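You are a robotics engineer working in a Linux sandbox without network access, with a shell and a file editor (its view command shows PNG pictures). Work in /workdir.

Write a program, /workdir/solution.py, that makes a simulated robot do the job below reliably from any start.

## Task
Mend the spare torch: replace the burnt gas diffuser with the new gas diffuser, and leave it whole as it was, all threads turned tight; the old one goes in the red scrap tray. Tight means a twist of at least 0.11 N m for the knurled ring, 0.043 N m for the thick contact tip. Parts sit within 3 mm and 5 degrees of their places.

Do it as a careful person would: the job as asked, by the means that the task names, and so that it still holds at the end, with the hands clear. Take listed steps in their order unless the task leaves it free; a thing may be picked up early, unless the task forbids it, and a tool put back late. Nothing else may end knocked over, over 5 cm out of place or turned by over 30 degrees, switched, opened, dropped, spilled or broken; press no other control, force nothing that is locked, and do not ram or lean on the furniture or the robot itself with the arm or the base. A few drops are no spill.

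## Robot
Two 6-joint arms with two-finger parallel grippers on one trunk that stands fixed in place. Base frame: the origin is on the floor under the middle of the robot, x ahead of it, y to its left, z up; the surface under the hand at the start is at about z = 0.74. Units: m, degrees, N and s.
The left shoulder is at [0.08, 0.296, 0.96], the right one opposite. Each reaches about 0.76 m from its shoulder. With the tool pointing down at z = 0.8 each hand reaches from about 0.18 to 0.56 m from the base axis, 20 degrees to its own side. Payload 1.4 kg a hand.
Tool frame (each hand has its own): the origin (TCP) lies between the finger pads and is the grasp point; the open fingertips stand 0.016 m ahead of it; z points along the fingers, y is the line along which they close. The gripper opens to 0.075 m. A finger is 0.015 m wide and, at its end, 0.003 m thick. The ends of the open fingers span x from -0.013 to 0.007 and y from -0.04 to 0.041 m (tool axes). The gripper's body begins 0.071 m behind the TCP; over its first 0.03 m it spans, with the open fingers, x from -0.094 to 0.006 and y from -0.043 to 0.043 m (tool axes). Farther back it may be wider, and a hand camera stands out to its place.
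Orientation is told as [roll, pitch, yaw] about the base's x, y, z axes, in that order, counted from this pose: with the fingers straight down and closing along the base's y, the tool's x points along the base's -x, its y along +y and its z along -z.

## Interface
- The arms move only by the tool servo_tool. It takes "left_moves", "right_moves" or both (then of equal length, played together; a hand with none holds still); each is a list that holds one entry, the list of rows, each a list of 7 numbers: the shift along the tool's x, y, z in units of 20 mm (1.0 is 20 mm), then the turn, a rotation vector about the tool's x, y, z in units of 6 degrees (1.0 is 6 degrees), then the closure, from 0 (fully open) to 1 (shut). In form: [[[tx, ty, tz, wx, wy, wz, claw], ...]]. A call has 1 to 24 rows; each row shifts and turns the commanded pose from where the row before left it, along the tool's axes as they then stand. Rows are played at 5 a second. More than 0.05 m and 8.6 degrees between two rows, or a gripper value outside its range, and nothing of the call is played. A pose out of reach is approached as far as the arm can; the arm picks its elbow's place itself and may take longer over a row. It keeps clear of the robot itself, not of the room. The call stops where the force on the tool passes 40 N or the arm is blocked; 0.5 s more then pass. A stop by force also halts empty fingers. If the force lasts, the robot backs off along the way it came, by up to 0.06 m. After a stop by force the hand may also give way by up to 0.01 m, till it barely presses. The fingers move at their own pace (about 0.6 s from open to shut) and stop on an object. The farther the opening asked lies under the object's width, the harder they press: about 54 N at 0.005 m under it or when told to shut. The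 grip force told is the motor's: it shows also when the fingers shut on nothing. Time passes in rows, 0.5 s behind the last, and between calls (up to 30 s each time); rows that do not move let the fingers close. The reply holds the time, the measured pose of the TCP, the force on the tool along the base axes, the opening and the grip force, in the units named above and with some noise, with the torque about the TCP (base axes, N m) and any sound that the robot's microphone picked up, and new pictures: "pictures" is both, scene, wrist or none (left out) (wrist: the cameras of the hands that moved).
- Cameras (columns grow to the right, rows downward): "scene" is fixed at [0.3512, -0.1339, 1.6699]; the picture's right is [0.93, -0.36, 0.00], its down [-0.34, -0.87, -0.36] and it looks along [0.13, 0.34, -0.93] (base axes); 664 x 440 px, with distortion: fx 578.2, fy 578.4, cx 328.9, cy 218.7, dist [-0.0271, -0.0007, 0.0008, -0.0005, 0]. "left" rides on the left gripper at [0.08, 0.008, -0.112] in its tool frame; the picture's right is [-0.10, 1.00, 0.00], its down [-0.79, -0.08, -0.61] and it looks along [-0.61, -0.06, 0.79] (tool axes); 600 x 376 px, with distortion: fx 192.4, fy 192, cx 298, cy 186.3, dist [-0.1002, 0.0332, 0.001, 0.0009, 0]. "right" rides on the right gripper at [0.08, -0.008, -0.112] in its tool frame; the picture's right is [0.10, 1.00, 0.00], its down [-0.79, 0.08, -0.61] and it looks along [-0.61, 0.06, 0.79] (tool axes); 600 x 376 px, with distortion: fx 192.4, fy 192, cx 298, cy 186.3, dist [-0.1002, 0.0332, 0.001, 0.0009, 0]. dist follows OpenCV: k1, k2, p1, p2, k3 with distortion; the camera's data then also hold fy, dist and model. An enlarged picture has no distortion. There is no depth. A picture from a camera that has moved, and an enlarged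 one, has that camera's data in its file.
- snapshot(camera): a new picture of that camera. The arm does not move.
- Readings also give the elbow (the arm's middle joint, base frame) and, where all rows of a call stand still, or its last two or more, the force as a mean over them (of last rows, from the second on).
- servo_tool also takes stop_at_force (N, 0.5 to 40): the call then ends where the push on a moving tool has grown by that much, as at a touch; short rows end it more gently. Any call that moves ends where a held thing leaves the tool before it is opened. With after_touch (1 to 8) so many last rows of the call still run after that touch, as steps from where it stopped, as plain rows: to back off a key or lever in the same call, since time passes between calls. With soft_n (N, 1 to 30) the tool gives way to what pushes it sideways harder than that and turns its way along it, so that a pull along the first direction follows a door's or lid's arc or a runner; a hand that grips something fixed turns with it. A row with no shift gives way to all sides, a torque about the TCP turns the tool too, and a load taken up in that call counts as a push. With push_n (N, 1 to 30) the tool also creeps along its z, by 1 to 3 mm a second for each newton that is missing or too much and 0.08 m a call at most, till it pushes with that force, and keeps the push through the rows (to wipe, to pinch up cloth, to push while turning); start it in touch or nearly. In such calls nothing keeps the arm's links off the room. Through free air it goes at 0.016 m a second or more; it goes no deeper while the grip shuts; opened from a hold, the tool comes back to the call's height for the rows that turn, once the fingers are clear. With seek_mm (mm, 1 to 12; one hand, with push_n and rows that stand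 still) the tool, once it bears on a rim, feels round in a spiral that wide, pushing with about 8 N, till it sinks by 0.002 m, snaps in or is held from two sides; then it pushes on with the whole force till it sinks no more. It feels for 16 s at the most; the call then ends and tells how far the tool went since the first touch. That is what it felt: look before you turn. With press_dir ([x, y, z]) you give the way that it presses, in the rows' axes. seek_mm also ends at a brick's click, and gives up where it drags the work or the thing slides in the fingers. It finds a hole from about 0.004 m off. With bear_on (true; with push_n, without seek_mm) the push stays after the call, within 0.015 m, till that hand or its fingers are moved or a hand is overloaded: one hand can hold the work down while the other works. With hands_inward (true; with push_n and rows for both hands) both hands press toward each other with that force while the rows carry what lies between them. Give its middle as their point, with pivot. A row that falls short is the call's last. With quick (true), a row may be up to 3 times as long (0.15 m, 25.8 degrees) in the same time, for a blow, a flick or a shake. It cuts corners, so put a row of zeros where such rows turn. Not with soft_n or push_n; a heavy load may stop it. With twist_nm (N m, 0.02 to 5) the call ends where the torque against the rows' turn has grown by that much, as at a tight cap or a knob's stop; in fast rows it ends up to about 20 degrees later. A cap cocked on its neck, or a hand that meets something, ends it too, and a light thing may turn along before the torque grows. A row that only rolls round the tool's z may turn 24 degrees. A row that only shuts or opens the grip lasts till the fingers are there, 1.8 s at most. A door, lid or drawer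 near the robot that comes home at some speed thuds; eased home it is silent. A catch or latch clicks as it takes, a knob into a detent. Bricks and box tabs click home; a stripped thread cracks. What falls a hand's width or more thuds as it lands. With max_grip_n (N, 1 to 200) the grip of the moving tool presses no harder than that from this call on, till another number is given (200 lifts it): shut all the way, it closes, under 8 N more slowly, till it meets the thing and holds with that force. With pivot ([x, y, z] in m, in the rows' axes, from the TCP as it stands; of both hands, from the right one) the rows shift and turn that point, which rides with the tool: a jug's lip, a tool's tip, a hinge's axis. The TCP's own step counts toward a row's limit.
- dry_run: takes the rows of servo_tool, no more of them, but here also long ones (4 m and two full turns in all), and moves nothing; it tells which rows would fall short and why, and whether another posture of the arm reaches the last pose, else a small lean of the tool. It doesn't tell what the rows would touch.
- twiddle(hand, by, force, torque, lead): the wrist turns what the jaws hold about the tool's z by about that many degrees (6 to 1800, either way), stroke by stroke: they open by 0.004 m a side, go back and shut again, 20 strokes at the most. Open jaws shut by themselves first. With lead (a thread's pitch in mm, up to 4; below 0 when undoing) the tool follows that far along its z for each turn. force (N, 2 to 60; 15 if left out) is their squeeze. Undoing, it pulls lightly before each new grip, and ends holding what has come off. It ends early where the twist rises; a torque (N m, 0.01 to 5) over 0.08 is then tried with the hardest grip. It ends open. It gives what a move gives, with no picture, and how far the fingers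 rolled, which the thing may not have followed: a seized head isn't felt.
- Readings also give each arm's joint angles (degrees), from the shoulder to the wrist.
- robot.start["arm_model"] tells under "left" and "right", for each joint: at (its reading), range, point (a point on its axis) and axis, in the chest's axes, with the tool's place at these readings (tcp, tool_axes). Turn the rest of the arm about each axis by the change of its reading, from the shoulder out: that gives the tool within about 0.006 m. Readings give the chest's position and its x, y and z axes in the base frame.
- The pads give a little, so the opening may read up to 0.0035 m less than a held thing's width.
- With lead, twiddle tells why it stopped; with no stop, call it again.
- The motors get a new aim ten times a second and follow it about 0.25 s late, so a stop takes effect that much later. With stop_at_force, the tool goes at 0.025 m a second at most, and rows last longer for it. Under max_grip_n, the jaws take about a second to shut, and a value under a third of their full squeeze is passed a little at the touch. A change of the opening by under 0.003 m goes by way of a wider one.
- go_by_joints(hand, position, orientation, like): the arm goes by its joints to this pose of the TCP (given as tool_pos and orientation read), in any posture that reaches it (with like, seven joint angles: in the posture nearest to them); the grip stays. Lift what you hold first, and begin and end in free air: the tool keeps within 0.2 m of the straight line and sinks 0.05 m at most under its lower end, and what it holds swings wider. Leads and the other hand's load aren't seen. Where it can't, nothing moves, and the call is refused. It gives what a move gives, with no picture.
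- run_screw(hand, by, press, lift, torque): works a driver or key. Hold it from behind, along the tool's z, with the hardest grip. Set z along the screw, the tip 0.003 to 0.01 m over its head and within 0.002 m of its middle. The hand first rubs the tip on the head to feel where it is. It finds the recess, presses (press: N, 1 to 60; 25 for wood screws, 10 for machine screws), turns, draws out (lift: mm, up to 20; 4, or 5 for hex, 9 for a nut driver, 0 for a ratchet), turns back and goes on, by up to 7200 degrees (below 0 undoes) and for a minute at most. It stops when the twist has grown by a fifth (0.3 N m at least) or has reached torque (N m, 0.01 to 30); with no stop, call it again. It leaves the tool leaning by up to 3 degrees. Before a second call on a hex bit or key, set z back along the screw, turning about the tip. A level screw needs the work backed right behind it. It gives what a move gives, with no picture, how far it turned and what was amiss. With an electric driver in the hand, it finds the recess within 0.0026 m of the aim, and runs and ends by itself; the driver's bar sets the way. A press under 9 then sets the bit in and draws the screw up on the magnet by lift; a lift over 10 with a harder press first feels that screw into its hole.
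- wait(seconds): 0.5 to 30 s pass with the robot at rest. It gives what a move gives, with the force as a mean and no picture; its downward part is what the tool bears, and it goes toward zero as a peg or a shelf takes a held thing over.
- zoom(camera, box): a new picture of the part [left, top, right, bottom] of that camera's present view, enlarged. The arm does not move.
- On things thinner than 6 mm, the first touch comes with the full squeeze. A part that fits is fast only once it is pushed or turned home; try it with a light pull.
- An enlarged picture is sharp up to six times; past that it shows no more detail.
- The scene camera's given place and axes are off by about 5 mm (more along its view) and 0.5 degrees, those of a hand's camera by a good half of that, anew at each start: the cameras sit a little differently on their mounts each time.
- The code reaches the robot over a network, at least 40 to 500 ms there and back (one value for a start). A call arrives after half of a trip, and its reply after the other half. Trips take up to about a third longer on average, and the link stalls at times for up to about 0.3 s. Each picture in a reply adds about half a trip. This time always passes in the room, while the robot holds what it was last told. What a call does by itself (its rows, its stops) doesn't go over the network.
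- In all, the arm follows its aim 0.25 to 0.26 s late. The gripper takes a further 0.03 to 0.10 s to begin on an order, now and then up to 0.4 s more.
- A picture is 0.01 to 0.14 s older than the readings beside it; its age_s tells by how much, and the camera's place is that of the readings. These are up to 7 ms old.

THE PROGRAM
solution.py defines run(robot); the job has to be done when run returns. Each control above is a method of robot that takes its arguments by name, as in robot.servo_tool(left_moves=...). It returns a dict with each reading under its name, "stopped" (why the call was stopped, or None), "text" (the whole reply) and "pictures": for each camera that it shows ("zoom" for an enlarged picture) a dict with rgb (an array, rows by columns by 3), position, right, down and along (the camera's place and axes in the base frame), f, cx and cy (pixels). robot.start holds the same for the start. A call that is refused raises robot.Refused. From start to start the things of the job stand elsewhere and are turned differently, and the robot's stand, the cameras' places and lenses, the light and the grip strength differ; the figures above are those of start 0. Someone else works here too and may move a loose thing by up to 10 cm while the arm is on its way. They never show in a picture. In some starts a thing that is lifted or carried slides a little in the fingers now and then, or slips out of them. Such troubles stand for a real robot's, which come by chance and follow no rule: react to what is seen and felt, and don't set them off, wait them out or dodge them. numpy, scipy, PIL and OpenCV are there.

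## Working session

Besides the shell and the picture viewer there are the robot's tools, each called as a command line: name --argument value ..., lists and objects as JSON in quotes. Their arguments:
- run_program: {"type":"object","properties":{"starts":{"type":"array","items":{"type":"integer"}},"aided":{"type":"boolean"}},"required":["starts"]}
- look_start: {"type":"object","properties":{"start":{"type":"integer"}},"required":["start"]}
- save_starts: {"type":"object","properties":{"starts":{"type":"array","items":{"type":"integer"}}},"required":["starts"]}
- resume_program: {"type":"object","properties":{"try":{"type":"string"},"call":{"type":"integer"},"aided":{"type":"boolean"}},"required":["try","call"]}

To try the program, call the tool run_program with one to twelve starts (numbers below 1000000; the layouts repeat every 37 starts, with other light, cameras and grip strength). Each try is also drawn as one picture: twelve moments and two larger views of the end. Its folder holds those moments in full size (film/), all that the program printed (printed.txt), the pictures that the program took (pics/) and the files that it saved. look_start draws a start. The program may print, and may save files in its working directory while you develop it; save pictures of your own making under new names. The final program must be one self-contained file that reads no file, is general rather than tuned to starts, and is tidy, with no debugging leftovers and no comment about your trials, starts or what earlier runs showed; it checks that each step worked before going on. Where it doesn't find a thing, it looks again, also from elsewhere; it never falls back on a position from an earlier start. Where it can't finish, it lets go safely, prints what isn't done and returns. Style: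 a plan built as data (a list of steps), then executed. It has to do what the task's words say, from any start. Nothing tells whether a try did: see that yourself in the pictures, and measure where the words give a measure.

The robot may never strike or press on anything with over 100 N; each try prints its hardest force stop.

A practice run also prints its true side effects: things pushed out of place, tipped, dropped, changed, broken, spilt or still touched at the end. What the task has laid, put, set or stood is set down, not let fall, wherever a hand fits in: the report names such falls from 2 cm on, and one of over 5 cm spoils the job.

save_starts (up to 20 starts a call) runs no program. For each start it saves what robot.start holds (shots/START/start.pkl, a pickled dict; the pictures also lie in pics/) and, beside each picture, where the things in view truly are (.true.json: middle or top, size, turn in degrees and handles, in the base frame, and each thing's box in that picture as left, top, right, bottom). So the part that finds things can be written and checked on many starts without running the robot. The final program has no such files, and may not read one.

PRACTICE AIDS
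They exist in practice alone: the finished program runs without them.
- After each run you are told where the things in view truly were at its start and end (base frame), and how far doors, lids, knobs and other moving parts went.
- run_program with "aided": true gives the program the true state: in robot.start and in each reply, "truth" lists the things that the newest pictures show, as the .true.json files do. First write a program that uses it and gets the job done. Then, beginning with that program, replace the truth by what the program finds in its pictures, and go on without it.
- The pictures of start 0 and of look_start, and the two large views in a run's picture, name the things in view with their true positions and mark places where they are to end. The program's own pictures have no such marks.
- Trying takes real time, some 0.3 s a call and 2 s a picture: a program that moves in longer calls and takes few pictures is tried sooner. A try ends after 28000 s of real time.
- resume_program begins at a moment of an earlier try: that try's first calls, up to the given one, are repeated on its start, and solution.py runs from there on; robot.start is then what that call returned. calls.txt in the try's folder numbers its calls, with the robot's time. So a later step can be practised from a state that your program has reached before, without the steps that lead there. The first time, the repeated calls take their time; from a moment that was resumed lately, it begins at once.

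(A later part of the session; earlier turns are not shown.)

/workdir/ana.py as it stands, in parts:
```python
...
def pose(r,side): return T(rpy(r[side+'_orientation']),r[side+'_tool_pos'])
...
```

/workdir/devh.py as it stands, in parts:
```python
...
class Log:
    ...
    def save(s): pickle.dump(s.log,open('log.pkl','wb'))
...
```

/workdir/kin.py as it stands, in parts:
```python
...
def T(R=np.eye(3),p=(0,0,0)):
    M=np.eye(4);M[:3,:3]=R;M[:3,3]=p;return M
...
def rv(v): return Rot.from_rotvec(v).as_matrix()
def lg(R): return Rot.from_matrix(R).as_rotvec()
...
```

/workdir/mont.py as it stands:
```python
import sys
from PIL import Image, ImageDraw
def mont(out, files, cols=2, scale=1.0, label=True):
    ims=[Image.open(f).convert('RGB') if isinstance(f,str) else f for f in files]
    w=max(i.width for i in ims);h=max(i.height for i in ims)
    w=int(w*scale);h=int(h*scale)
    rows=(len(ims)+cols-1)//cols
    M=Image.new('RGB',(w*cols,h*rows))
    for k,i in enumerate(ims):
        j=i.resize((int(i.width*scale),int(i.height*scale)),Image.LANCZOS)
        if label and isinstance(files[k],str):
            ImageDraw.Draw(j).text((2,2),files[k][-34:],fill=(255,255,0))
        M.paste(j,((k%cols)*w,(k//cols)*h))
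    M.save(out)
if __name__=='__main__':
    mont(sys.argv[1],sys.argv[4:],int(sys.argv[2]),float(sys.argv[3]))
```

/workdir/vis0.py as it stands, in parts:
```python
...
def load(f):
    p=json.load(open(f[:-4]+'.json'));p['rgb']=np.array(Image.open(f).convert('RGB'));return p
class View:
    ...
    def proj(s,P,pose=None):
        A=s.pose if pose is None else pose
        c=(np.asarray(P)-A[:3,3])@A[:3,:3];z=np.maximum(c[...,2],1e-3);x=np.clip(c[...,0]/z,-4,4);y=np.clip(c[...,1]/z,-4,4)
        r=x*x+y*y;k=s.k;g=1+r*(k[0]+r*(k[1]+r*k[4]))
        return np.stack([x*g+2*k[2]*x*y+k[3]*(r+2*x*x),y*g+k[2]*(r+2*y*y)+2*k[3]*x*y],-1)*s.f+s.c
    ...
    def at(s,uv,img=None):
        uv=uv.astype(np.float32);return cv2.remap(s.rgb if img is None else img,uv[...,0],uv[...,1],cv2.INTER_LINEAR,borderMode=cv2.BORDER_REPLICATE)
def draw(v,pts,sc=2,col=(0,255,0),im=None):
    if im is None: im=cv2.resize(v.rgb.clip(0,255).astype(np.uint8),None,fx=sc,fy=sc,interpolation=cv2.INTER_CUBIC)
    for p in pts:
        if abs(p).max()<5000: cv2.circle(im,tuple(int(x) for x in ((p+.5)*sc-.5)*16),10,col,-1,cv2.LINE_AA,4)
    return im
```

run_program --starts '[0,1]' --aided true

```text
start 0: the program ran to its end; ended at 111 s after 58 calls; force stops 0; side effects: none; picture: runs/004_start0/film.png
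truly, at the start (base frame, m): new gas diffuser middle [0.417, 0.049, 0.761], turned 120.0 degrees; thick contact tip middle [0.452, 0.2, 0.852], turned -90.0 degrees; copper nozzle middle [0.452, 0.2, 0.831], turned -90.0 degrees; scrap top [0.52, 0.057, 0.754], turned 3.0 degrees; spare torch neck middle [0.505, 0.2, 0.795], turned -90.0 degrees; torch parts board middle [0.52, 0.2, 0.751], turned -90.0 degrees; red scrap tray middle [0.52, 0.057, 0.762], turned 3.0 degrees
truly, at the end (base frame, m): new gas diffuser middle [0.417, 0.049, 0.761], turned 120.0 degrees; thick contact tip middle [0.452, 0.2, 0.852], turned -90.0 degrees; copper nozzle middle [0.452, 0.2, 0.831], turned -90.0 degrees; scrap top [0.52, 0.057, 0.754], turned 3.0 degrees; spare torch neck middle [0.505, 0.2, 0.795], turned -90.0 degrees; torch parts board middle [0.52, 0.2, 0.751], turned -90.0 degrees; red scrap tray middle [0.52, 0.057, 0.762], turned 3.0 degrees; torch leaflet middle [0.792, 0.152, 0.873], turned -84.0 degrees
0.22 -0.45 -0.56] [-0.06  0.33  0.18  0.22  0.45  0.56] [0.31, 0.22, 0.38] [-0.01, 0.06, -0.03] None
29 48.1 [ 0.06 -0.24 -0.23 -0.14  0.04 -0.56] [-0.06  0.24  0.23  0.14  0.86  0.56] [-0.91, 0.38, -0.12] [-0.03, -0.05, 0.0] None
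30 49.5 [ 0.11 -0.27 -0.17 -0.18 -0.05 -0.51] [-0.11  0.27  0.17  0.18  0.05  0.51] [-0.22, 0.14, -0.31] [0.0, -0.02, -0.02] None
32 53.4 [ 0.07 -0.31 -0.19 -0.18  0.18 -0.45] [-0.07  0.31  0.19  0.18 -1.08  0.45] [-0.48, 0.07, -0.14] [0.05, -0.04, -0.03] None
33 54.8 [-0.03 -0.26 -0.29 -0.14  0.16 -0.55] [ 0.03  0.26  0.29  0.14 -0.16  0.55] [-0.15, 0.27, -0.24] [0.05, -0.02, 0.01] None
35 58.5 [-0.01 -0.21 -0.33 -0.12  0.24 -0.13] [ 0.01  0.21  0.33  0.12 -0.24  0.93] [-1.08, 0.43, -0.24] [0.02, 0.01, -0.04] None
36 60.0 [-0.06 -0.24 -0.29 -0.16  0.14 -0.19] [ 0.06  0.24  0.29  0.16 -0.14  0.19] [-0.64, 0.31, -0.33] [0.0, 0.0, 0.01] None
38 63.8 [ 0.03 -0.24 -0.22 -0.2   0.25  0.39] [-0.03  0.24  0.22  0.2  -0.25 -1.19] [-1.16, 0.26, -0.38] [0.0, 0.0, 0.06] None
39 65.2 [ 0.13 -0.25 -0.23 -0.18  0.25  0.39] [-0.13  0.25  0.23  0.18 -0.25 -0.39] [-0.55, 0.44, 0.08] [0.02, 0.01, 0.02] None
41 67.4 [ 0.38  2.06 -1.46  1.76  1.1   0.97] [-0.38 -2.06  1.46 -1.76 -1.1  -0.97] None [0.01, 0.03, 0.05] None
42 72.8 [ 0.36  0.91 -0.31  0.77  0.5   0.71] [-0.36 -0.91  0.31 -0.77 -0.5  -0.71] None [0.04, 0.05, 0.04] None
44 75.0 [-0.05 -1.28  0.86 -1.1  -0.84 -0.9 ] [ 0.05  1.28 -0.86  1.1   0.84  0.9 ] None [0.0, -0.03, -0.06] None
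45 80.4 [-0.02 -0.04 -0.28 -0.02 -0.53 -0.52] [0.02 0.04 0.28 0.02 0.53 0.52] None [0.0, -0.03, -0.02] None
47 82.6 [ 0.21  2.16 -1.39  1.75  0.96  1.01] [-0.21 -2.16  1.39 -1.75 -0.96 -1.01] None [0.01, 0.05, 0.07] None
48 88.1 [ 0.12  0.27 -0.69  0.48  0.25  0.32] [-0.12 -0.27  0.69 -0.48 -0.25 -0.32] None [0.01, -0.02, 0.04] None
50 90.3 [-0.11 -1.26  1.26 -1.35 -0.97 -0.85] [ 0.11  1.26 -1.26  1.35  0.97  0.85] None [-0.04, 0.0, -0.05] None
51 95.7 [ 0.04  0.52 -0.39  0.27 -0.04 -0.24] [-0.04 -0.52  0.39 -0.27  0.04  0.24] None [0.0, -0.02, -0.04] None
53 97.9 [ 0.46  2.2  -1.83  1.98  1.11  1.04] [-0.46 -2.2   1.83 -1.98 -1.11 -1.04] None [0.05, 0.03, 0.02] None
54 103.3 [ 0.23  0.39 -0.32  0.39  0.2   0.05] [-0.23 -0.39  0.32 -0.39 -0.2  -0.05] None [-0.01, -0.04, 0.02] None
56 105.5 [ 0.01 -1.14  0.77 -1.04 -0.75 -0.84] [-0.01  1.14 -0.77  1.04  0.75  0.84] None [-0.05, -0.04, -0.09] None
57 111.0 [ 0.27  0.16 -0.32  0.33  0.3   0.17] [-0.27 -0.16  0.32 -0.33 -0.3  -0.17] None [-0.01, -0.02, -0.04] None

start 1: the program ran to its end; ended at 112 s after 58 calls; force stops 0; side effects: none; picture: runs/004_start1/film.png
truly, at the start (base frame, m): new gas diffuser middle [0.379, 0.052, 0.751], turned 153.0 degrees; thick contact tip middle [0.452, 0.1, 0.852], turned -90.0 degrees; copper nozzle middle [0.452, 0.1, 0.831], turned -90.0 degrees; scrap top [0.46, -0.135, 0.754], turned -90.0 degrees; spare torch neck middle [0.505, 0.1, 0.795], turned -90.0 degrees; red scrap tray middle [0.46, -0.135, 0.762], turned -90.0 degrees; torch parts board middle [0.52, 0.1, 0.751], turned -90.0 degrees
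truly, at the end (base frame, m): new gas diffuser middle [0.379, 0.052, 0.751], turned 153.0 degrees; thick contact tip middle [0.452, 0.1, 0.852], turned -90.0 degrees; copper nozzle middle [0.452, 0.1, 0.831], turned -90.0 degrees; scrap top [0.46, -0.135, 0.754], turned -90.0 degrees; spare torch neck middle [0.505, 0.1, 0.795], turned -90.0 degrees; torch parts board middle [0.52, 0.1, 0.751], turned -90.0 degrees; red scrap tray middle [0.46, -0.135, 0.762], turned -90.0 degrees; torch leaflet middle [0.79, 0.028, 0.873], turned -88.0 degrees
31 -0.71  0.48] [-0.02  0.31  0.28  0.31  0.71 -0.48] [0.93, 0.11, 0.25] [0.01, -0.01, -0.02] None
29 48.2 [-0.02 -0.32 -0.25 -0.23 -0.31  0.53] [ 0.02  0.32  0.25  0.23  1.21 -0.53] [0.15, -0.15, 0.2] [-0.05, -0.02, 0.01] None
30 49.7 [-0.07 -0.35 -0.2  -0.28 -0.42  0.48] [ 0.07  0.35  0.2   0.28  0.42 -0.48] [0.75, -0.06, 0.58] [-0.02, 0.01, 0.04] None
32 53.5 [-0.07 -0.33 -0.16 -0.29  0.19  0.49] [ 0.07  0.33  0.16  0.29 -1.09 -0.49] [-0.02, 0.04, 0.21] [0.01, -0.05, 0.04] None
33 54.9 [-0.04 -0.31 -0.19 -0.26  0.28  0.42] [ 0.04  0.31  0.19  0.26 -0.28 -0.42] [-1.39, 0.66, -0.49] [0.04, -0.03, 0.02] None
35 58.7 [-0.11 -0.32 -0.2  -0.24  0.26 -0.14] [ 0.11  0.32  0.2   0.24 -0.26  0.94] [-1.62, 0.68, -0.62] [0.02, -0.05, 0.0] None
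36 60.1 [ 0.04 -0.25 -0.35 -0.14  0.37 -0.1 ] [-0.04  0.25  0.35  0.14 -0.37  0.1 ] [-1.34, 0.55, -0.63] [-0.03, -0.06, -0.01] None
38 63.9 [-0.03 -0.26 -0.31 -0.19  0.26 -0.16] [ 0.03  0.26  0.31  0.19 -0.26 -0.64] [-1.46, 0.3, -0.38] [0.05, -0.01, 0.03] None
39 65.4 [ 0.02 -0.23 -0.36 -0.15  0.39 -0.02] [-0.02  0.23  0.36  0.15 -0.39  0.02] [-1.55, 0.13, -0.14] [0.01, -0.04, -0.01] None
41 67.6 [ 0.33  2.25 -1.62  1.62  1.45  1.01] [-0.33 -2.25  1.62 -1.62 -1.45 -1.01] None [0.04, 0.04, 0.07] None
42 73.0 [ 0.26  0.93 -0.05  0.35  0.79  0.41] [-0.26 -0.93  0.05 -0.35 -0.79 -0.41] None [0.03, -0.02, 0.02] None
44 75.2 [-0.13 -1.14  1.01 -0.99 -1.3  -0.67] [ 0.13  1.14 -1.01  0.99  1.3   0.67] None [-0.06, -0.04, -0.02] None
45 80.6 [-0.09 -0.19 -0.08 -0.12 -0.8  -0.4 ] [0.09 0.19 0.08 0.12 0.8  0.4 ] None [-0.01, 0.02, -0.06] None
47 82.8 [ 0.31  2.15 -1.5   1.56  1.35  1.  ] [-0.31 -2.15  1.5  -1.56 -1.35 -1.  ] None [0.06, 0.04, 0.04] None
48 88.3 [0.28 0.16 0.23 0.08 0.64 0.2 ] [-0.28 -0.16 -0.23 -0.08 -0.64 -0.2 ] None [0.01, -0.01, -0.02] None
50 90.7 [ 0.02 -1.22  0.79 -0.6  -1.35 -0.81] [-0.02  1.22 -0.79  0.6   1.35  0.81] None [-0.04, -0.06, -0.04] None
51 96.1 [ 0.11  0.06  0.07  0.11 -0.26  0.02] [-0.11 -0.06 -0.07 -0.11  0.26 -0.02] None [-0.01, 0.03, 0.01] None
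53 98.3 [ 0.43  2.29 -1.39  1.4   1.31  0.91] [-0.43 -2.29  1.39 -1.4  -1.31 -0.91] None [0.04, 0.0, 0.03] None
54 103.8 [ 0.14  0.03  0.02  0.24  0.33 -0.05] [-0.14 -0.03 -0.02 -0.24 -0.33  0.05] None [0.0, -0.02, 0.03] None
56 106.0 [ 0.16 -1.27  1.17 -1.07 -1.1  -0.77] [-0.16  1.27 -1.17  1.07  1.1   0.77] None [-0.03, -0.02, -0.04] None
57 111.4 [ 0.25  0.37 -0.27  0.44  0.08  0.07] [-0.25 -0.37  0.27 -0.44 -0.08 -0.07] None [0.02, -0.01, -0.01] None
```

```bash
cd /workdir; ls runs; cat runs/004_start0/printed.txt | grep -v '^left_\|^chest' 
```

```text
002_start0
003_start0
004_start0
004_start1
time_s: 1.5
right_tool_pos: [0.2559, -0.3469, 1.0008]
right_orientation: [0.3, -0.4, -2.7]
right_contact_force: [2.2, 0.2, 0.5]
right_ft_torque: [0.04, 0.0, 0.0]
right_gripper_width: 0.075
right_finger_force: 0.0
right_joint angles: [-11.8, -6.1, 0.0, 105.5, 80.2, 89.7, -9.1]
right_elbow: [0.0528, -0.2981, 1.2254]
every row is in reach
left hand would fall short: row 2 (row 2: joint 4 at its end (1 is at the shoulder); short by 0.291 m and 0.0 degrees; no clear posture reaches the last pose from here)
2.8 [-15.3    4.6   -3.1   -0.08   3.    -0.92]
[13.8238 30.2879  0.     78.8212 60.7795 92.4758 13.625 ]
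5 6.4 [-0.02 -0.8   0.99  0.9  -0.61 -0.76] [ 0.42  0.8  -0.99 -0.9   0.61  0.76] [-2.89, 0.84, -0.79] [0.0, 0.03, -0.05] None
6 7.8 [-0.15 -0.79  0.95  0.93 -0.61 -0.8 ] [ 0.15  0.79 -0.95 -0.93  0.61  0.8 ] [-2.94, 0.84, -0.79] [-0.02, 0.08, -0.03] None
8 11.6 [-0.2  -0.84  0.98  0.86 -0.58 -0.75] [-0.2   0.84 -0.98 -0.86  0.58  0.75] [-1.38, 0.09, -0.08] [0.01, 0.05, -0.03] None
9 13.0 [-0.08 -0.76  0.92  0.83 -0.58 -0.73] [ 0.08  0.76 -0.92 -0.83  0.58  0.73] [-1.92, 0.48, -0.38] [0.0, 0.02, -0.02] None
11 16.8 [-0.01  0.44  0.76  0.84 -0.51 -0.73] [ 0.01  1.46 -0.76 -0.84  0.51  0.73] [-2.56, 0.79, -0.21] [0.02, 0.02, 0.04] None
12 18.3 [-0.07  0.36  0.7   0.86 -0.58 -0.69] [ 0.07 -0.36 -0.7  -0.86  0.58  0.69] [-1.88, 0.59, -0.69] [0.01, 0.02, 0.02] None
14 22.1 [ 0.05 -0.44  0.59  0.87 -0.47 -0.69] [-0.05 -1.46 -0.59 -0.87  0.47  0.69] [0.72, 0.0, -0.85] [0.01, 0.01, -0.04] None
15 23.5 [ 0.02 -0.36  0.59  0.89 -0.49 -0.63] [-0.02  0.36 -0.59 -0.89  0.49  0.63] [-1.31, 0.55, -0.41] [-0.02, 0.05, -0.05] None
17 27.3 [ 0.17 -0.39  1.07  0.63 -0.52 -0.57] [-0.17  0.39  0.43 -0.63  0.52  0.57] [1.92, -0.14, 1.51] [-0.01, 0.06, -0.04] None
18 28.7 [ 0.02 -0.31  0.67  0.64 -0.56 -0.63] [-0.02  0.31 -0.67 -0.64  0.56  0.63] [-2.45, 0.68, -0.84] [0.02, 0.03, -0.01] None
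20 32.5 [ 0.04 -0.27 -0.27  0.52 -0.51 -0.55] [-0.04  0.27 -1.23 -0.52  0.51  0.55] [-2.79, 0.77, -0.93] [0.01, 0.07, 0.01] None
21 33.9 [ 0.06 -0.28 -0.22  0.48 -0.52 -0.63] [-0.06  0.28  0.22 -0.48  0.52  0.63] [0.42, -0.09, 0.66] [0.03, 0.04, 0.01] None
23 37.7 [ 0.05 -0.33 -0.17  0.27 -0.56 -0.55] [-0.05  0.33  0.17  1.23  0.56  0.55] [-0.44, 0.1, 0.05] [-0.02, -0.02, -0.02] None
24 39.1 [ 0.13 -0.24 -0.29  0.32 -0.45 -0.47] [-0.13  0.24  0.29 -0.32  0.45  0.47] [-0.82, 0.17, 0.05] [-0.03, -0.03, 0.01] None
26 42.9 [-0.04 -0.32 -0.14 -0.26 -0.45 -0.57] [ 0.04  0.32  0.14 -1.24  0.45  0.57] [-0.72, 0.12, -0.06] [-0.01, 0.1, -0.01] None
27 44.3 [ 0.06 -0.33 -0.18 -0.22 -0.45 -0.56] [-0.06  0.33  0.18  0.22  0.45  0.56] [0.31, 0.22, 0.38] [-0.01, 0.06, -0.03] None
29 48.1 [ 0.06 -0.24 -0.23 -0.14  0.04 -0.56] [-0.06  0.24  0.23  0.14  0.86  0.56] [-0.91, 0.38, -0.12] [-0.03, -0.05, 0.0] None
30 49.5 [ 0.11 -0.27 -0.17 -0.18 -0.05 -0.51] [-0.11  0.27  0.17  0.18  0.05  0.51] [-0.22, 0.14, -0.31] [0.0, -0.02, -0.02] None
32 53.4 [ 0.07 -0.31 -0.19 -0.18  0.18 -0.45] [-0.07  0.31  0.19  0.18 -1.08  0.45] [-0.48, 0.07, -0.14] [0.05, -0.04, -0.03] None
33 54.8 [-0.03 -0.26 -0.29 -0.14  0.16 -0.55] [ 0.03  0.26  0.29  0.14 -0.16  0.55] [-0.15, 0.27, -0.24] [0.05, -0.02, 0.01] None
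35 58.5 [-0.01 -0.21 -0.33 -0.12  0.24 -0.13] [ 0.01  0.21  0.33  0.12 -0.24  0.93] [-1.08, 0.43, -0.24] [0.02, 0.01, -0.04] None
36 60.0 [-0.06 -0.24 -0.29 -0.16  0.14 -0.19] [ 0.06  0.24  0.29  0.16 -0.14  0.19] [-0.64, 0.31, -0.33] [0.0, 0.0, 0.01] None
38 63.8 [ 0.03 -0.24 -0.22 -0.2   0.25  0.39] [-0.03  0.24  0.22  0.2  -0.25 -1.19] [-1.16, 0.26, -0.38] [0.0, 0.0, 0.06] None
39 65.2 [ 0.13 -0.25 -0.23 -0.18  0.25  0.39] [-0.13  0.25  0.23  0.18 -0.25 -0.39] [-0.55, 0.44, 0.08] [0.02, 0.01, 0.02] None
41 67.4 [ 0.38  2.06 -1.46  1.76  1.1   0.97] [-0.38 -2.06  1.46 -1.76 -1.1  -0.97] None [0.01, 0.03, 0.05] None
42 72.8 [ 0.36  0.91 -0.31  0.77  0.5   0.71] [-0.36 -0.91  0.31 -0.77 -0.5  -0.71] None [0.04, 0.05, 0.04] None
44 75.0 [-0.05 -1.28  0.86 -1.1  -0.84 -0.9 ] [ 0.05  1.28 -0.86  1.1   0.84  0.9 ] None [0.0, -0.03, -0.06] None
45 80.4 [-0.02 -0.04 -0.28 -0.02 -0.53 -0.52] [0.02 0.04 0.28 0.02 0.53 0.52] None [0.0, -0.03, -0.02] None
47 82.6 [ 0.21  2.16 -1.39  1.75  0.96  1.01] [-0.21 -2.16  1.39 -1.75 -0.96 -1.01] None [0.01, 0.05, 0.07] None
48 88.1 [ 0.12  0.27 -0.69  0.48  0.25  0.32] [-0.12 -0.27  0.69 -0.48 -0.25 -0.32] None [0.01, -0.02, 0.04] None
50 90.3 [-0.11 -1.26  1.26 -1.35 -0.97 -0.85] [ 0.11  1.26 -1.26  1.35  0.97  0.85] None [-0.04, 0.0, -0.05] None
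51 95.7 [ 0.04  0.52 -0.39  0.27 -0.04 -0.24] [-0.04 -0.52  0.39 -0.27  0.04  0.24] None [0.0, -0.02, -0.04] None
53 97.9 [ 0.46  2.2  -1.83  1.98  1.11  1.04] [-0.46 -2.2   1.83 -1.98 -1.11 -1.04] None [0.05, 0.03, 0.02] None
54 103.3 [ 0.23  0.39 -0.32  0.39  0.2   0.05] [-0.23 -0.39  0.32 -0.39 -0.2  -0.05] None [-0.01, -0.04, 0.02] None
56 105.5 [ 0.01 -1.14  0.77 -1.04 -0.75 -0.84] [-0.01  1.14 -0.77  1.04  0.75  0.84] None [-0.05, -0.04, -0.09] None
57 111.0 [ 0.27  0.16 -0.32  0.33  0.3   0.17] [-0.27 -0.16  0.32 -0.33 -0.3  -0.17] None [-0.01, -0.02, -0.04] None
```

```bash
cd /workdir; ls runs/004_start0/pics | grep png | head -8; python3 - <<'E'
from PIL import Image
from mont import mont
import glob
a=Image.open(sorted(glob.glob('runs/004_start0/pics/*zoom.png'))[0]);b=Image.open(sorted(glob.glob('runs/004_start1/pics/*zoom.png'))[0])
mont('tmp/a.png',[a,b,Image.open('runs/003_start0/pics/064_left.png'),Image.open('runs/003_start0/pics/068_zoom.png')],2,1.5)
E
```

```text
000_left.png
000_right.png
000_scene.png
008_zoom.png
012_zoom.png
016_zoom.png
020_zoom.png
024_zoom.png
```

View /workdir/tmp/a.png

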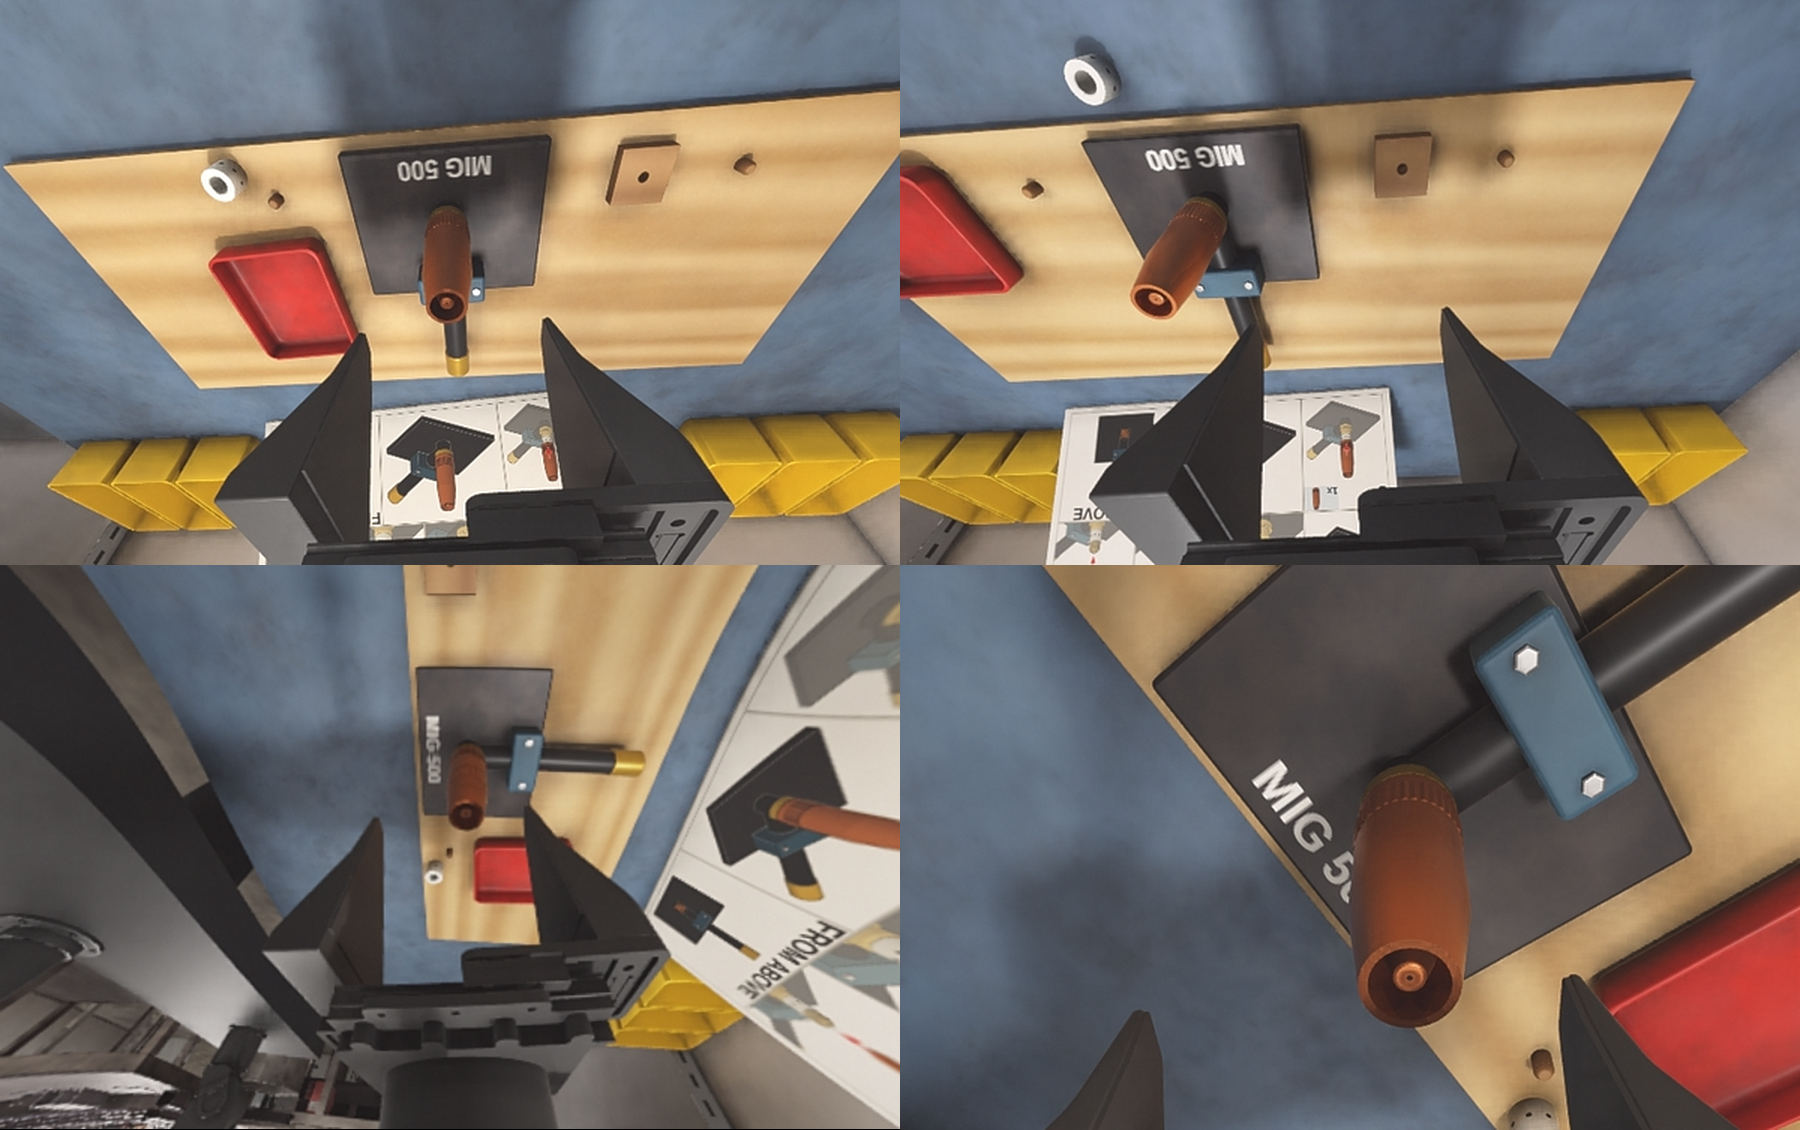

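```bash
cd /workdir; cat > trk0.py <<'E'
from vis0 import *
from scipy.ndimage import gaussian_filter1d, uniform_filter1d
np.set_printoptions(precision=2,suppress=True,linewidth=200)
GEO=dict(bx0=-.052,bx1=.188,by0=-.31,by1=.31,px0=-.045,px1=.065,py0=-.07,py1=.07,pz=.758,bias=0.)
def chroma(c):
    l=np.log(np.maximum(c,0)+8);return np.stack([l[...,0]-l[...,1],l[...,1]-l[...,2]],-1)
def outline(g,cam):
    P=[];N=[];kind=[]
    for k,(x0,x1,y0,y1,step) in enumerate([(g['bx0'],g['bx1'],g['by0'],g['by1'],(70,24)),(g['px0'],g['px1'],g['py0'],g['py1'],(36,28))]):
        for a,b,n,m in [((x0,y0),(x0,y1),(-1,0),step[0]),((x1,y0),(x1,y1),(1,0),step[0]),((x0,y0),(x1,y0),(0,-1),step[1]),((x0,y1),(x1,y1),(0,1),step[1])]:
            t=np.linspace(.04,.96,m)[:,None];xy=np.array(a)*(1-t)+np.array(b)*t
            vis=np.dot(n,cam[:2]-a)>0
            z=.75 if k==0 or vis else g['pz']
            P.append(np.c_[xy,np.full(m,z)]);N.append(np.tile(np.r_[n,0.]*(1 if k else -1),(m,1)));kind.append(np.full(m,2*k+vis))
    return np.vstack(P),np.vstack(N),np.concatenate(kind)
def normals(v,P,N):
    uv=v.proj(P);t=v.proj(P+np.cross(N,[0,0,1e-3]))-uv;n=np.c_[-t[:,1],t[:,0]];n/=np.linalg.norm(n,axis=1)[:,None]+1e-12
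    n*=np.sign(((v.proj(P+N*1e-3)-uv)*n).sum(1))[:,None];return uv,n
def search(v,uv,n,kind,rng,wood):
    s=np.arange(-rng-4,rng+4.01,.5);pts=uv[:,None]+s[None,:,None]*n[:,None];t=np.c_[-n[:,1],n[:,0]][:,None]
    c=(v.at(pts)+v.at(pts+t)+v.at(pts-t))/3
    g=gaussian_filter1d(c[...,0],1.4,axis=1,order=1)*2
    cs=uniform_filter1d(c,3,axis=1);w=np.exp(-(((chroma(cs)-wood)/[.16,.2])**2).sum(-1)/2)
    wi=np.roll(w,-6,1);wo=np.roll(w,6,1);ratio=np.roll(cs[...,0],4,1)/(np.roll(cs[...,0],-4,1)+1)
    ok=(wi>.5)&np.where((kind==1)[:,None],ratio<.75,(wo<.4)|(ratio<.55)&(kind==2)[:,None])&(g>=np.roll(g,1,1))&(g>np.roll(g,-1,1))&(g>3)&(abs(s)<=rng)
    ok&=(pts[...,0]>3)&(pts[...,0]<v.w-4)&(pts[...,1]>3)&(pts[...,1]<v.h-4)
    sc=np.where(ok,np.minimum(g,15)/(1+(s/rng)**2*2),0);k=sc.argmax(1).clip(1,len(s)-2);i=np.arange(len(uv))
    a,b,d=g[i,k-1],g[i,k],g[i,k+1];off=s[k]+.25*(a-d)/np.minimum(a-2*b+d,-1e-6)
    return off,sc.max(1)>0
def nudge(A,x): return T(rv(x[3:])@A[:3,:3],A[:3,3]+x[:3])
def track(v,org,g=GEO,ranges=(30,20,10,5,3,2)):
    o=np.r_[org,0]
    gx,gy=np.meshgrid(np.linspace(-.03,.17,20),np.r_[np.linspace(-.28,-.09,15),np.linspace(.09,.28,15)])
    u=v.proj(np.stack([gx,gy,gx*0+.75],-1)+o);m=(u>0).all(-1)&(u[...,0]<v.w)&(u[...,1]<v.h);ch=chroma(v.at(u))[m];ch=ch[(ch[:,1]>.12)&(ch[:,0]<.5)];wood=np.median(ch,0)
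    for rng in ranges:
        P,N,kind=outline(g,v.pose[:3,3]-o);P=P+o;uv,n=normals(v,P,N);off,ok=search(v,uv,n,kind,rng,wood)
        ok&=((P-v.pose[:3,3])@v.pose[:3,2])>.03
        tgt=uv+off[:,None]*n
        for it in range(4):
            r=((tgt-v.proj(P))*n).sum(1)[ok]-g['bias']
            J=np.array([((v.proj(P,nudge(v.pose,e*1e-5))-v.proj(P))*n).sum(1)[ok]/1e-5 for e in np.eye(6)]).T
            w=1/(1+(r/max(.4,rng/(2+it*2)))**2)**2*np.where(kind[ok]==3,.2,1)
            v.pose=nudge(v.pose,np.linalg.solve(J.T@(J*w[:,None])+np.diag([1e4]*3+[1e2]*3)*rng,J.T@(w*r)))
    v.fit=(tgt,n,ok,kind,r);return v
if __name__=='__main__':
    import glob,sys
    for d,org in(('runs/004_start0',(.452,.2)),('runs/004_start1',(.452,.1))):
        for f in sorted(glob.glob(d+'/pics/*zoom.png')):
            v=track(View(load(f)),org);E=v.pose@np.linalg.inv(v.told);p=np.array([.452,.2,.92,1])
            print(f[-12:],(E@p-p)[:3]*1e3,np.degrees(lg(E[:3,:3])),v.fit[2].sum(),np.median(abs(v.fit[4])).round(2))
        tgt,n,ok,kind,r=v.fit
        im=draw(v,v.proj(outline(GEO,v.pose[:3,3]-np.r_[org,0])[0]+np.r_[org,0]),col=(255,0,255));im=draw(v,tgt[ok],im=im);Image.fromarray(im).save('tmp/a.png')
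E
python3 trk0.py
```

```text
008_zoom.png [-3.43  0.53 -0.07] [-0.78  1.42  2.06] 281 0.16
012_zoom.png [-3.41 -0.01 -0.21] [-0.73  1.43  2.  ] 280 0.16
016_zoom.png [-3.04 -0.18 -0.43] [-0.68  1.46  1.99] 278 0.16
020_zoom.png [-3.24  0.2  -0.19] [-0.73  1.44  2.03] 280 0.16
024_zoom.png [-3.24  0.65 -0.16] [-0.75  1.42  2.06] 280 0.17
028_zoom.png [-3.18  0.45 -0.11] [-0.8   1.45  2.09] 279 0.15
032_zoom.png [-3.1   0.47 -0.21] [-0.78  1.39  2.09] 280 0.15
036_zoom.png [-3.58  0.67 -1.2 ] [-0.84  1.18  2.03] 278 0.31
040_zoom.png [-2.94  1.12 -0.41] [-0.78  1.33  2.09] 281 0.19
044_zoom.png [-3.59  0.59 -1.4 ] [-0.68  1.05  1.95] 279 0.29
048_zoom.png [-3.77  0.5  -1.14] [-0.69  1.09  1.99] 279 0.31
052_zoom.png [-3.35  1.42 -1.16] [-0.76  1.16  2.17] 278 0.32
056_zoom.png [-3.38  0.32 -0.84] [-0.66  1.36  1.96] 278 0.18
060_zoom.png [-3.47  1.44 -1.41] [-0.87  1.06  2.11] 279 0.29
064_zoom.png [-3.4   0.1  -0.46] [-0.67  1.3   1.93] 281 0.2
068_zoom.png [-3.14  1.68 -1.27] [-0.7   1.19  2.16] 277 0.33
072_zoom.png [-3.14  0.81 -0.76] [-0.7   1.38  2.05] 279 0.16
076_zoom.png [-3.23 -0.01 -0.64] [-0.68  1.37  1.98] 280 0.22
008_zoom.png [ 2.7   0.55 -2.81] [ 0.03 -0.2   1.85] 248 0.12
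012_zoom.png [ 3.33  1.99 -2.79] [ 0.01 -0.19  2.02] 247 0.13
016_zoom.png [ 3.55  2.23 -3.18] [ 0.04 -0.15  2.04] 242 0.13
020_zoom.png [ 3.31  2.6  -2.72] [ 0.03 -0.17  2.09] 247 0.12
024_zoom.png [ 3.52  1.8  -2.52] [ 0.02 -0.2   2.04] 247 0.12
028_zoom.png [ 3.46  2.15 -2.34] [-0.06 -0.2   2.1 ] 249 0.13
032_zoom.png [ 3.44  1.83 -2.44] [-0.05 -0.26  2.07] 247 0.12
036_zoom.png [ 3.36  1.83 -2.31] [-0.06 -0.24  2.06] 246 0.12
040_zoom.png [ 3.4  1.3 -2.6] [-0.   -0.24  1.96] 250 0.12
044_zoom.png [ 3.67  1.97 -2.61] [ 0.14 -0.37  2.05] 241 0.13
048_zoom.png [ 3.85  2.34 -2.66] [ 0.13 -0.35  2.01] 242 0.12
052_zoom.png [ 3.72  2.04 -2.65] [ 0.12 -0.36  2.  ] 243 0.12
056_zoom.png [ 3.33  0.99 -3.08] [ 0.27 -0.3   1.84] 243 0.12
060_zoom.png [ 3.57  2.35 -2.61] [-0.03 -0.24  2.  ] 247 0.13
064_zoom.png [ 3.37  1.56 -2.81] [ 0.19 -0.29  1.86] 241 0.12
068_zoom.png [ 3.29  1.65 -2.79] [ 0.08 -0.25  1.91] 247 0.12
072_zoom.png [ 3.29  1.   -2.61] [ 0.18 -0.33  1.81] 244 0.11
076_zoom.png [ 3.54  1.54 -3.2 ] [ 0.12 -0.26  1.89] 245 0.13
```

View /workdir/tmp/a.png

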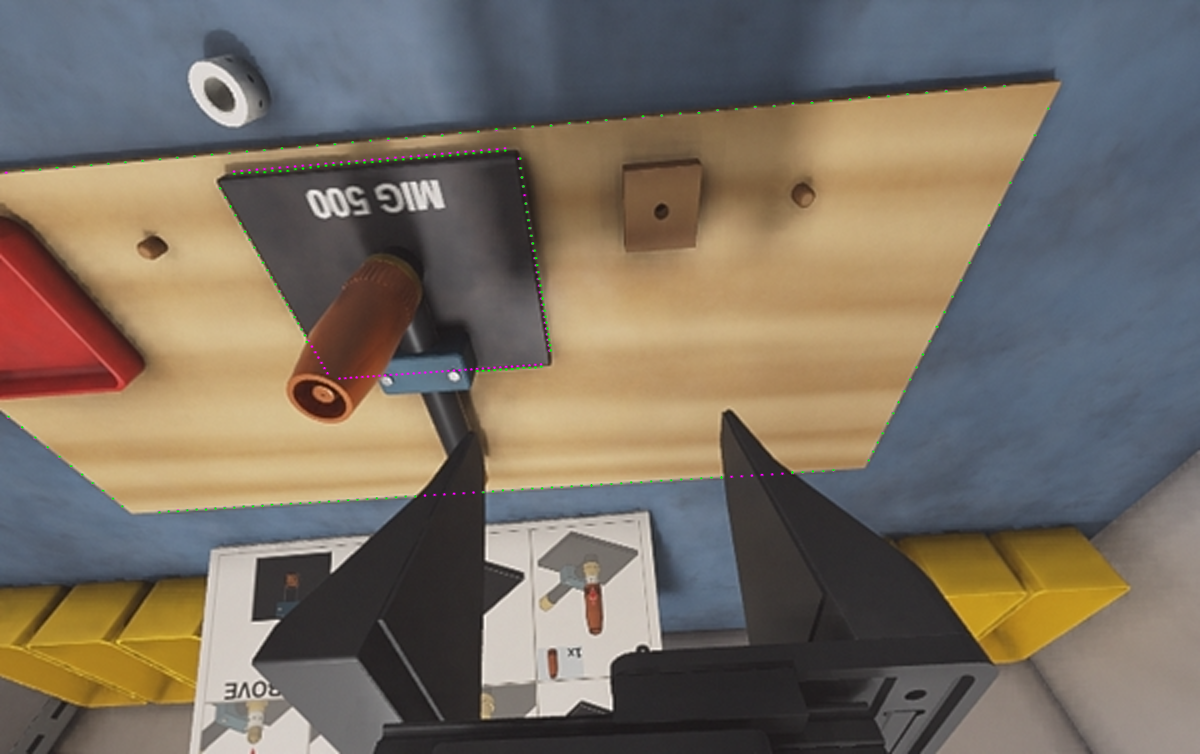

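```bash
cd /workdir; cat > ba0.py <<'E'
from trk0 import *
import glob
def ba(views,g,keys,rounds=3):
    g=dict(g)
    for rd in range(rounds):
        H=np.zeros((len(keys),)*2);b=np.zeros(len(keys));rs=[]
        for v,org in views:
            track(v,org,g,(30,20,10,5,3) if rd==0 else (3,2));tgt,n,ok,kind,_=v.fit;o=np.r_[org,0];cam=v.pose[:3,3]-o
            f=lambda g,A:(((tgt-v.proj(outline(g,cam)[0]+o,A))*n).sum(1)-g['bias'])[ok]
            r=f(g,v.pose);w=1/(1+(r/(1.5 if rd<2 else .6))**2)**2*np.where(kind[ok]==3,.2,1)
            Jp=np.array([(f(g,nudge(v.pose,e*1e-5))-r)/1e-5 for e in np.eye(6)]).T;Jg=np.array([(f({**g,k:g[k]+1e-5},v.pose)-r)/1e-5 for k in keys]).T
            s=np.sqrt(w)[:,None];Q=np.linalg.qr(Jp*s)[0];A=Jg*s;A-=Q@(Q.T@A);H+=A.T@A;b+=A.T@(r*s[:,0]);rs.append(np.c_[r,kind[ok]])
        d=-np.linalg.solve(H,b)
        for k,x in zip(keys,d): g[k]+=x
        rs=np.vstack(rs);print({k:round(g[k],5) for k in keys},[(np.median(rs[rs[:,1]==k,0]).round(2),np.median(abs(rs[rs[:,1]==k,0])).round(2)) for k in range(4)])
    return g
if __name__=='__main__':
    F=[(f,(.452,.2)) for f in sorted(glob.glob('runs/003_start0/pics/0[5-7]*.png'))[:-1]+sorted(glob.glob('runs/004_start0/pics/*zoom.png'))]+[(f,(.452,.1)) for f in sorted(glob.glob('runs/004_start1/pics/*zoom.png'))]
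    V=[(View(load(f)),o) for f,o in F]
    g=ba(V,GEO,['px0','px1','py0','py1','pz','bias','bx1'],5)
    for (v,o),(f,_) in zip(V,F):
        E=v.pose@np.linalg.inv(v.told);p=np.array([.452,.2,.92,1])
        print(f[-12:],(E@p-p)[:3]*1e3,np.degrees(lg(E[:3,:3])),v.fit[2].sum(),np.median(abs(v.fit[4])).round(2),(v.told[1,3]*1e3).round(1))
E
python3 ba0.py | sed 's/np.float64//g'
```

```text
{'px0': (-0.04451), 'px1': (0.06467), 'py0': (-0.06954), 'py1': (0.06982), 'pz': (0.76166), 'bias': (-0.06592), 'bx1': (0.18778)} [((0.02), (0.08)), ((-0.02), (0.09)), ((0.43), (0.43)), ((-1.0), (1.0))]
{'px0': (-0.04449), 'px1': (0.06451), 'py0': (-0.06941), 'py1': (0.06995), 'pz': (0.76222), 'bias': (-0.14412), 'bx1': (0.18766)} [((0.01), (0.05)), ((-0.01), (0.08)), ((0.04), (0.07)), ((-0.32), (0.33))]
{'px0': (-0.04444), 'px1': (0.06453), 'py0': (-0.06938), 'py1': (0.07008), 'pz': (0.76212), 'bias': (-0.13219), 'bx1': (0.1877)} [((0.01), (0.06)), ((-0.0), (0.08)), ((0.03), (0.07)), ((-0.19), (0.22))]
{'px0': (-0.04437), 'px1': (0.06456), 'py0': (-0.06937), 'py1': (0.07009), 'pz': (0.76198), 'bias': (-0.09792), 'bx1': (0.18775)} [((0.01), (0.06)), ((-0.0), (0.08)), ((0.02), (0.06)), ((-0.16), (0.19))]
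{'px0': (-0.04431), 'px1': (0.06463), 'py0': (-0.0694), 'py1': (0.07007), 'pz': (0.76181), 'bias': (-0.06537), 'bx1': (0.1878)} [((0.01), (0.05)), ((-0.0), (0.08)), ((0.01), (0.06)), ((-0.13), (0.17))]
050_left.png [-1.64  2.47  1.58] [-0.48  1.08  2.3 ] 282 0.11 209.6
051_zoom.png [0.23 2.47 1.82] [-0.66  1.93  2.15] 135 0.11 209.6
053_left.png [-0.05  0.51  0.14] [-0.3   1.48  1.44] 233 0.09 148.8
054_zoom.png [ 0.75 -0.99  0.43] [-0.32  1.6   1.78] 142 0.07 148.2
057_left.png [1.26 1.36 0.19] [-0.23  1.61  1.34] 216 0.13 117.2
058_zoom.png [ 4.85 -0.06 -1.15] [0.12 2.17 1.88] 98 0.12 117.1
061_left.png [-4.41  3.5   0.28] [-0.59  0.74  3.14] 239 0.08 261.9
062_zoom.png [-3.58  3.31  0.86] [-0.33  1.32  2.63] 130 0.07 262.4
064_left.png [-4.53  8.31 -0.47] [-0.27  1.51  3.44] 204 0.22 281.7
065_zoom.png [ 3.02 -3.85 -3.31] [2.75 4.08 2.27] 98 0.11 281.9
067_left.png [-4.03  9.5  -1.37] [-0.18  1.44  3.29] 174 0.1 264.4
068_zoom.png [ 1.78  8.16 -3.57] [-0.    3.27  2.66] 93 0.07 263.9
008_zoom.png [-3.53  1.21  0.11] [-0.85  1.43  2.04] 281 0.07 210.5
012_zoom.png [-3.5   0.98 -0.02] [-0.82  1.45  1.98] 281 0.07 209.8
016_zoom.png [-3.13  1.01 -0.25] [-0.79  1.48  1.95] 278 0.06 209.4
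020_zoom.png [-3.32  1.22  0.01] [-0.83  1.45  2.  ] 280 0.06 209.2
024_zoom.png [-3.3   1.34  0.07] [-0.82  1.45  2.04] 280 0.06 208.8
028_zoom.png [-3.23  1.38  0.1 ] [-0.89  1.48  2.06] 279 0.07 207.8
032_zoom.png [-3.11  1.53  0.03] [-0.88  1.42  2.06] 280 0.06 207.4
036_zoom.png [-3.1   1.15 -0.12] [-0.88  1.45  2.02] 279 0.06 207.4
040_zoom.png [-2.87  1.65 -0.04] [-0.83  1.41  2.07] 281 0.06 207.5
044_zoom.png [-2.99  1.04 -0.14] [-0.72  1.36  1.94] 279 0.06 208.3
048_zoom.png [-3.26  0.86 -0.02] [-0.73  1.37  1.98] 279 0.06 207.7
052_zoom.png [-2.93  1.74 -0.2 ] [-0.79  1.4   2.16] 280 0.06 205.6
056_zoom.png [-3.34  0.35 -0.49] [-0.67  1.43  1.96] 278 0.06 204.4
060_zoom.png [-2.76  1.88  0.08] [-0.89  1.43  2.11] 280 0.06 207.8
064_zoom.png [-3.34  0.35 -0.1 ] [-0.69  1.37  1.92] 281 0.06 205.7
068_zoom.png [-2.67  2.05 -0.26] [-0.74  1.44  2.15] 278 0.06 207.2
072_zoom.png [-3.13  1.26 -0.47] [-0.74  1.43  2.03] 279 0.06 206.1
076_zoom.png [-3.18  0.63 -0.28] [-0.74  1.44  1.97] 281 0.06 205.8
008_zoom.png [ 2.99 -1.03 -1.51] [0.17 0.03 1.9 ] 248 0.07 206.9
012_zoom.png [ 3.62  0.38 -1.48] [0.15 0.04 2.07] 248 0.08 208.0
016_zoom.png [ 3.83  0.55 -1.85] [0.19 0.07 2.09] 242 0.08 207.5
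020_zoom.png [ 3.64  1.05 -1.4 ] [0.17 0.06 2.13] 248 0.07 207.2
024_zoom.png [ 3.84  0.23 -1.21] [0.16 0.04 2.09] 246 0.08 207.8
028_zoom.png [ 3.81  0.56 -1.04] [0.08 0.04 2.15] 250 0.07 206.3
032_zoom.png [ 3.82  0.31 -1.13] [ 0.09 -0.01  2.11] 246 0.07 206.5
036_zoom.png [ 3.75  0.29 -1.  ] [0.08 0.   2.1 ] 248 0.07 206.1
040_zoom.png [ 3.76 -0.27 -1.3 ] [0.14 0.   2.01] 247 0.07 207.0
044_zoom.png [ 4.09  0.49 -1.28] [ 0.26 -0.11  2.09] 245 0.07 207.4
048_zoom.png [ 4.25  0.81 -1.31] [ 0.26 -0.09  2.05] 246 0.07 208.4
052_zoom.png [ 4.16  0.51 -1.3 ] [ 0.25 -0.09  2.04] 244 0.06 208.4
056_zoom.png [ 3.68 -0.6  -1.76] [ 0.4  -0.06  1.88] 241 0.06 206.6
060_zoom.png [ 3.96  0.76 -1.29] [0.11 0.01 2.05] 250 0.07 208.4
064_zoom.png [ 3.71 -0.   -1.48] [ 0.32 -0.05  1.9 ] 239 0.07 206.9
068_zoom.png [ 3.62  0.03 -1.47] [ 0.22 -0.01  1.96] 245 0.08 207.3
072_zoom.png [ 3.63 -0.59 -1.28] [ 0.32 -0.09  1.86] 243 0.07 208.1
076_zoom.png [ 3.9  -0.05 -1.88] [ 0.26 -0.02  1.94] 245 0.07 206.8
```

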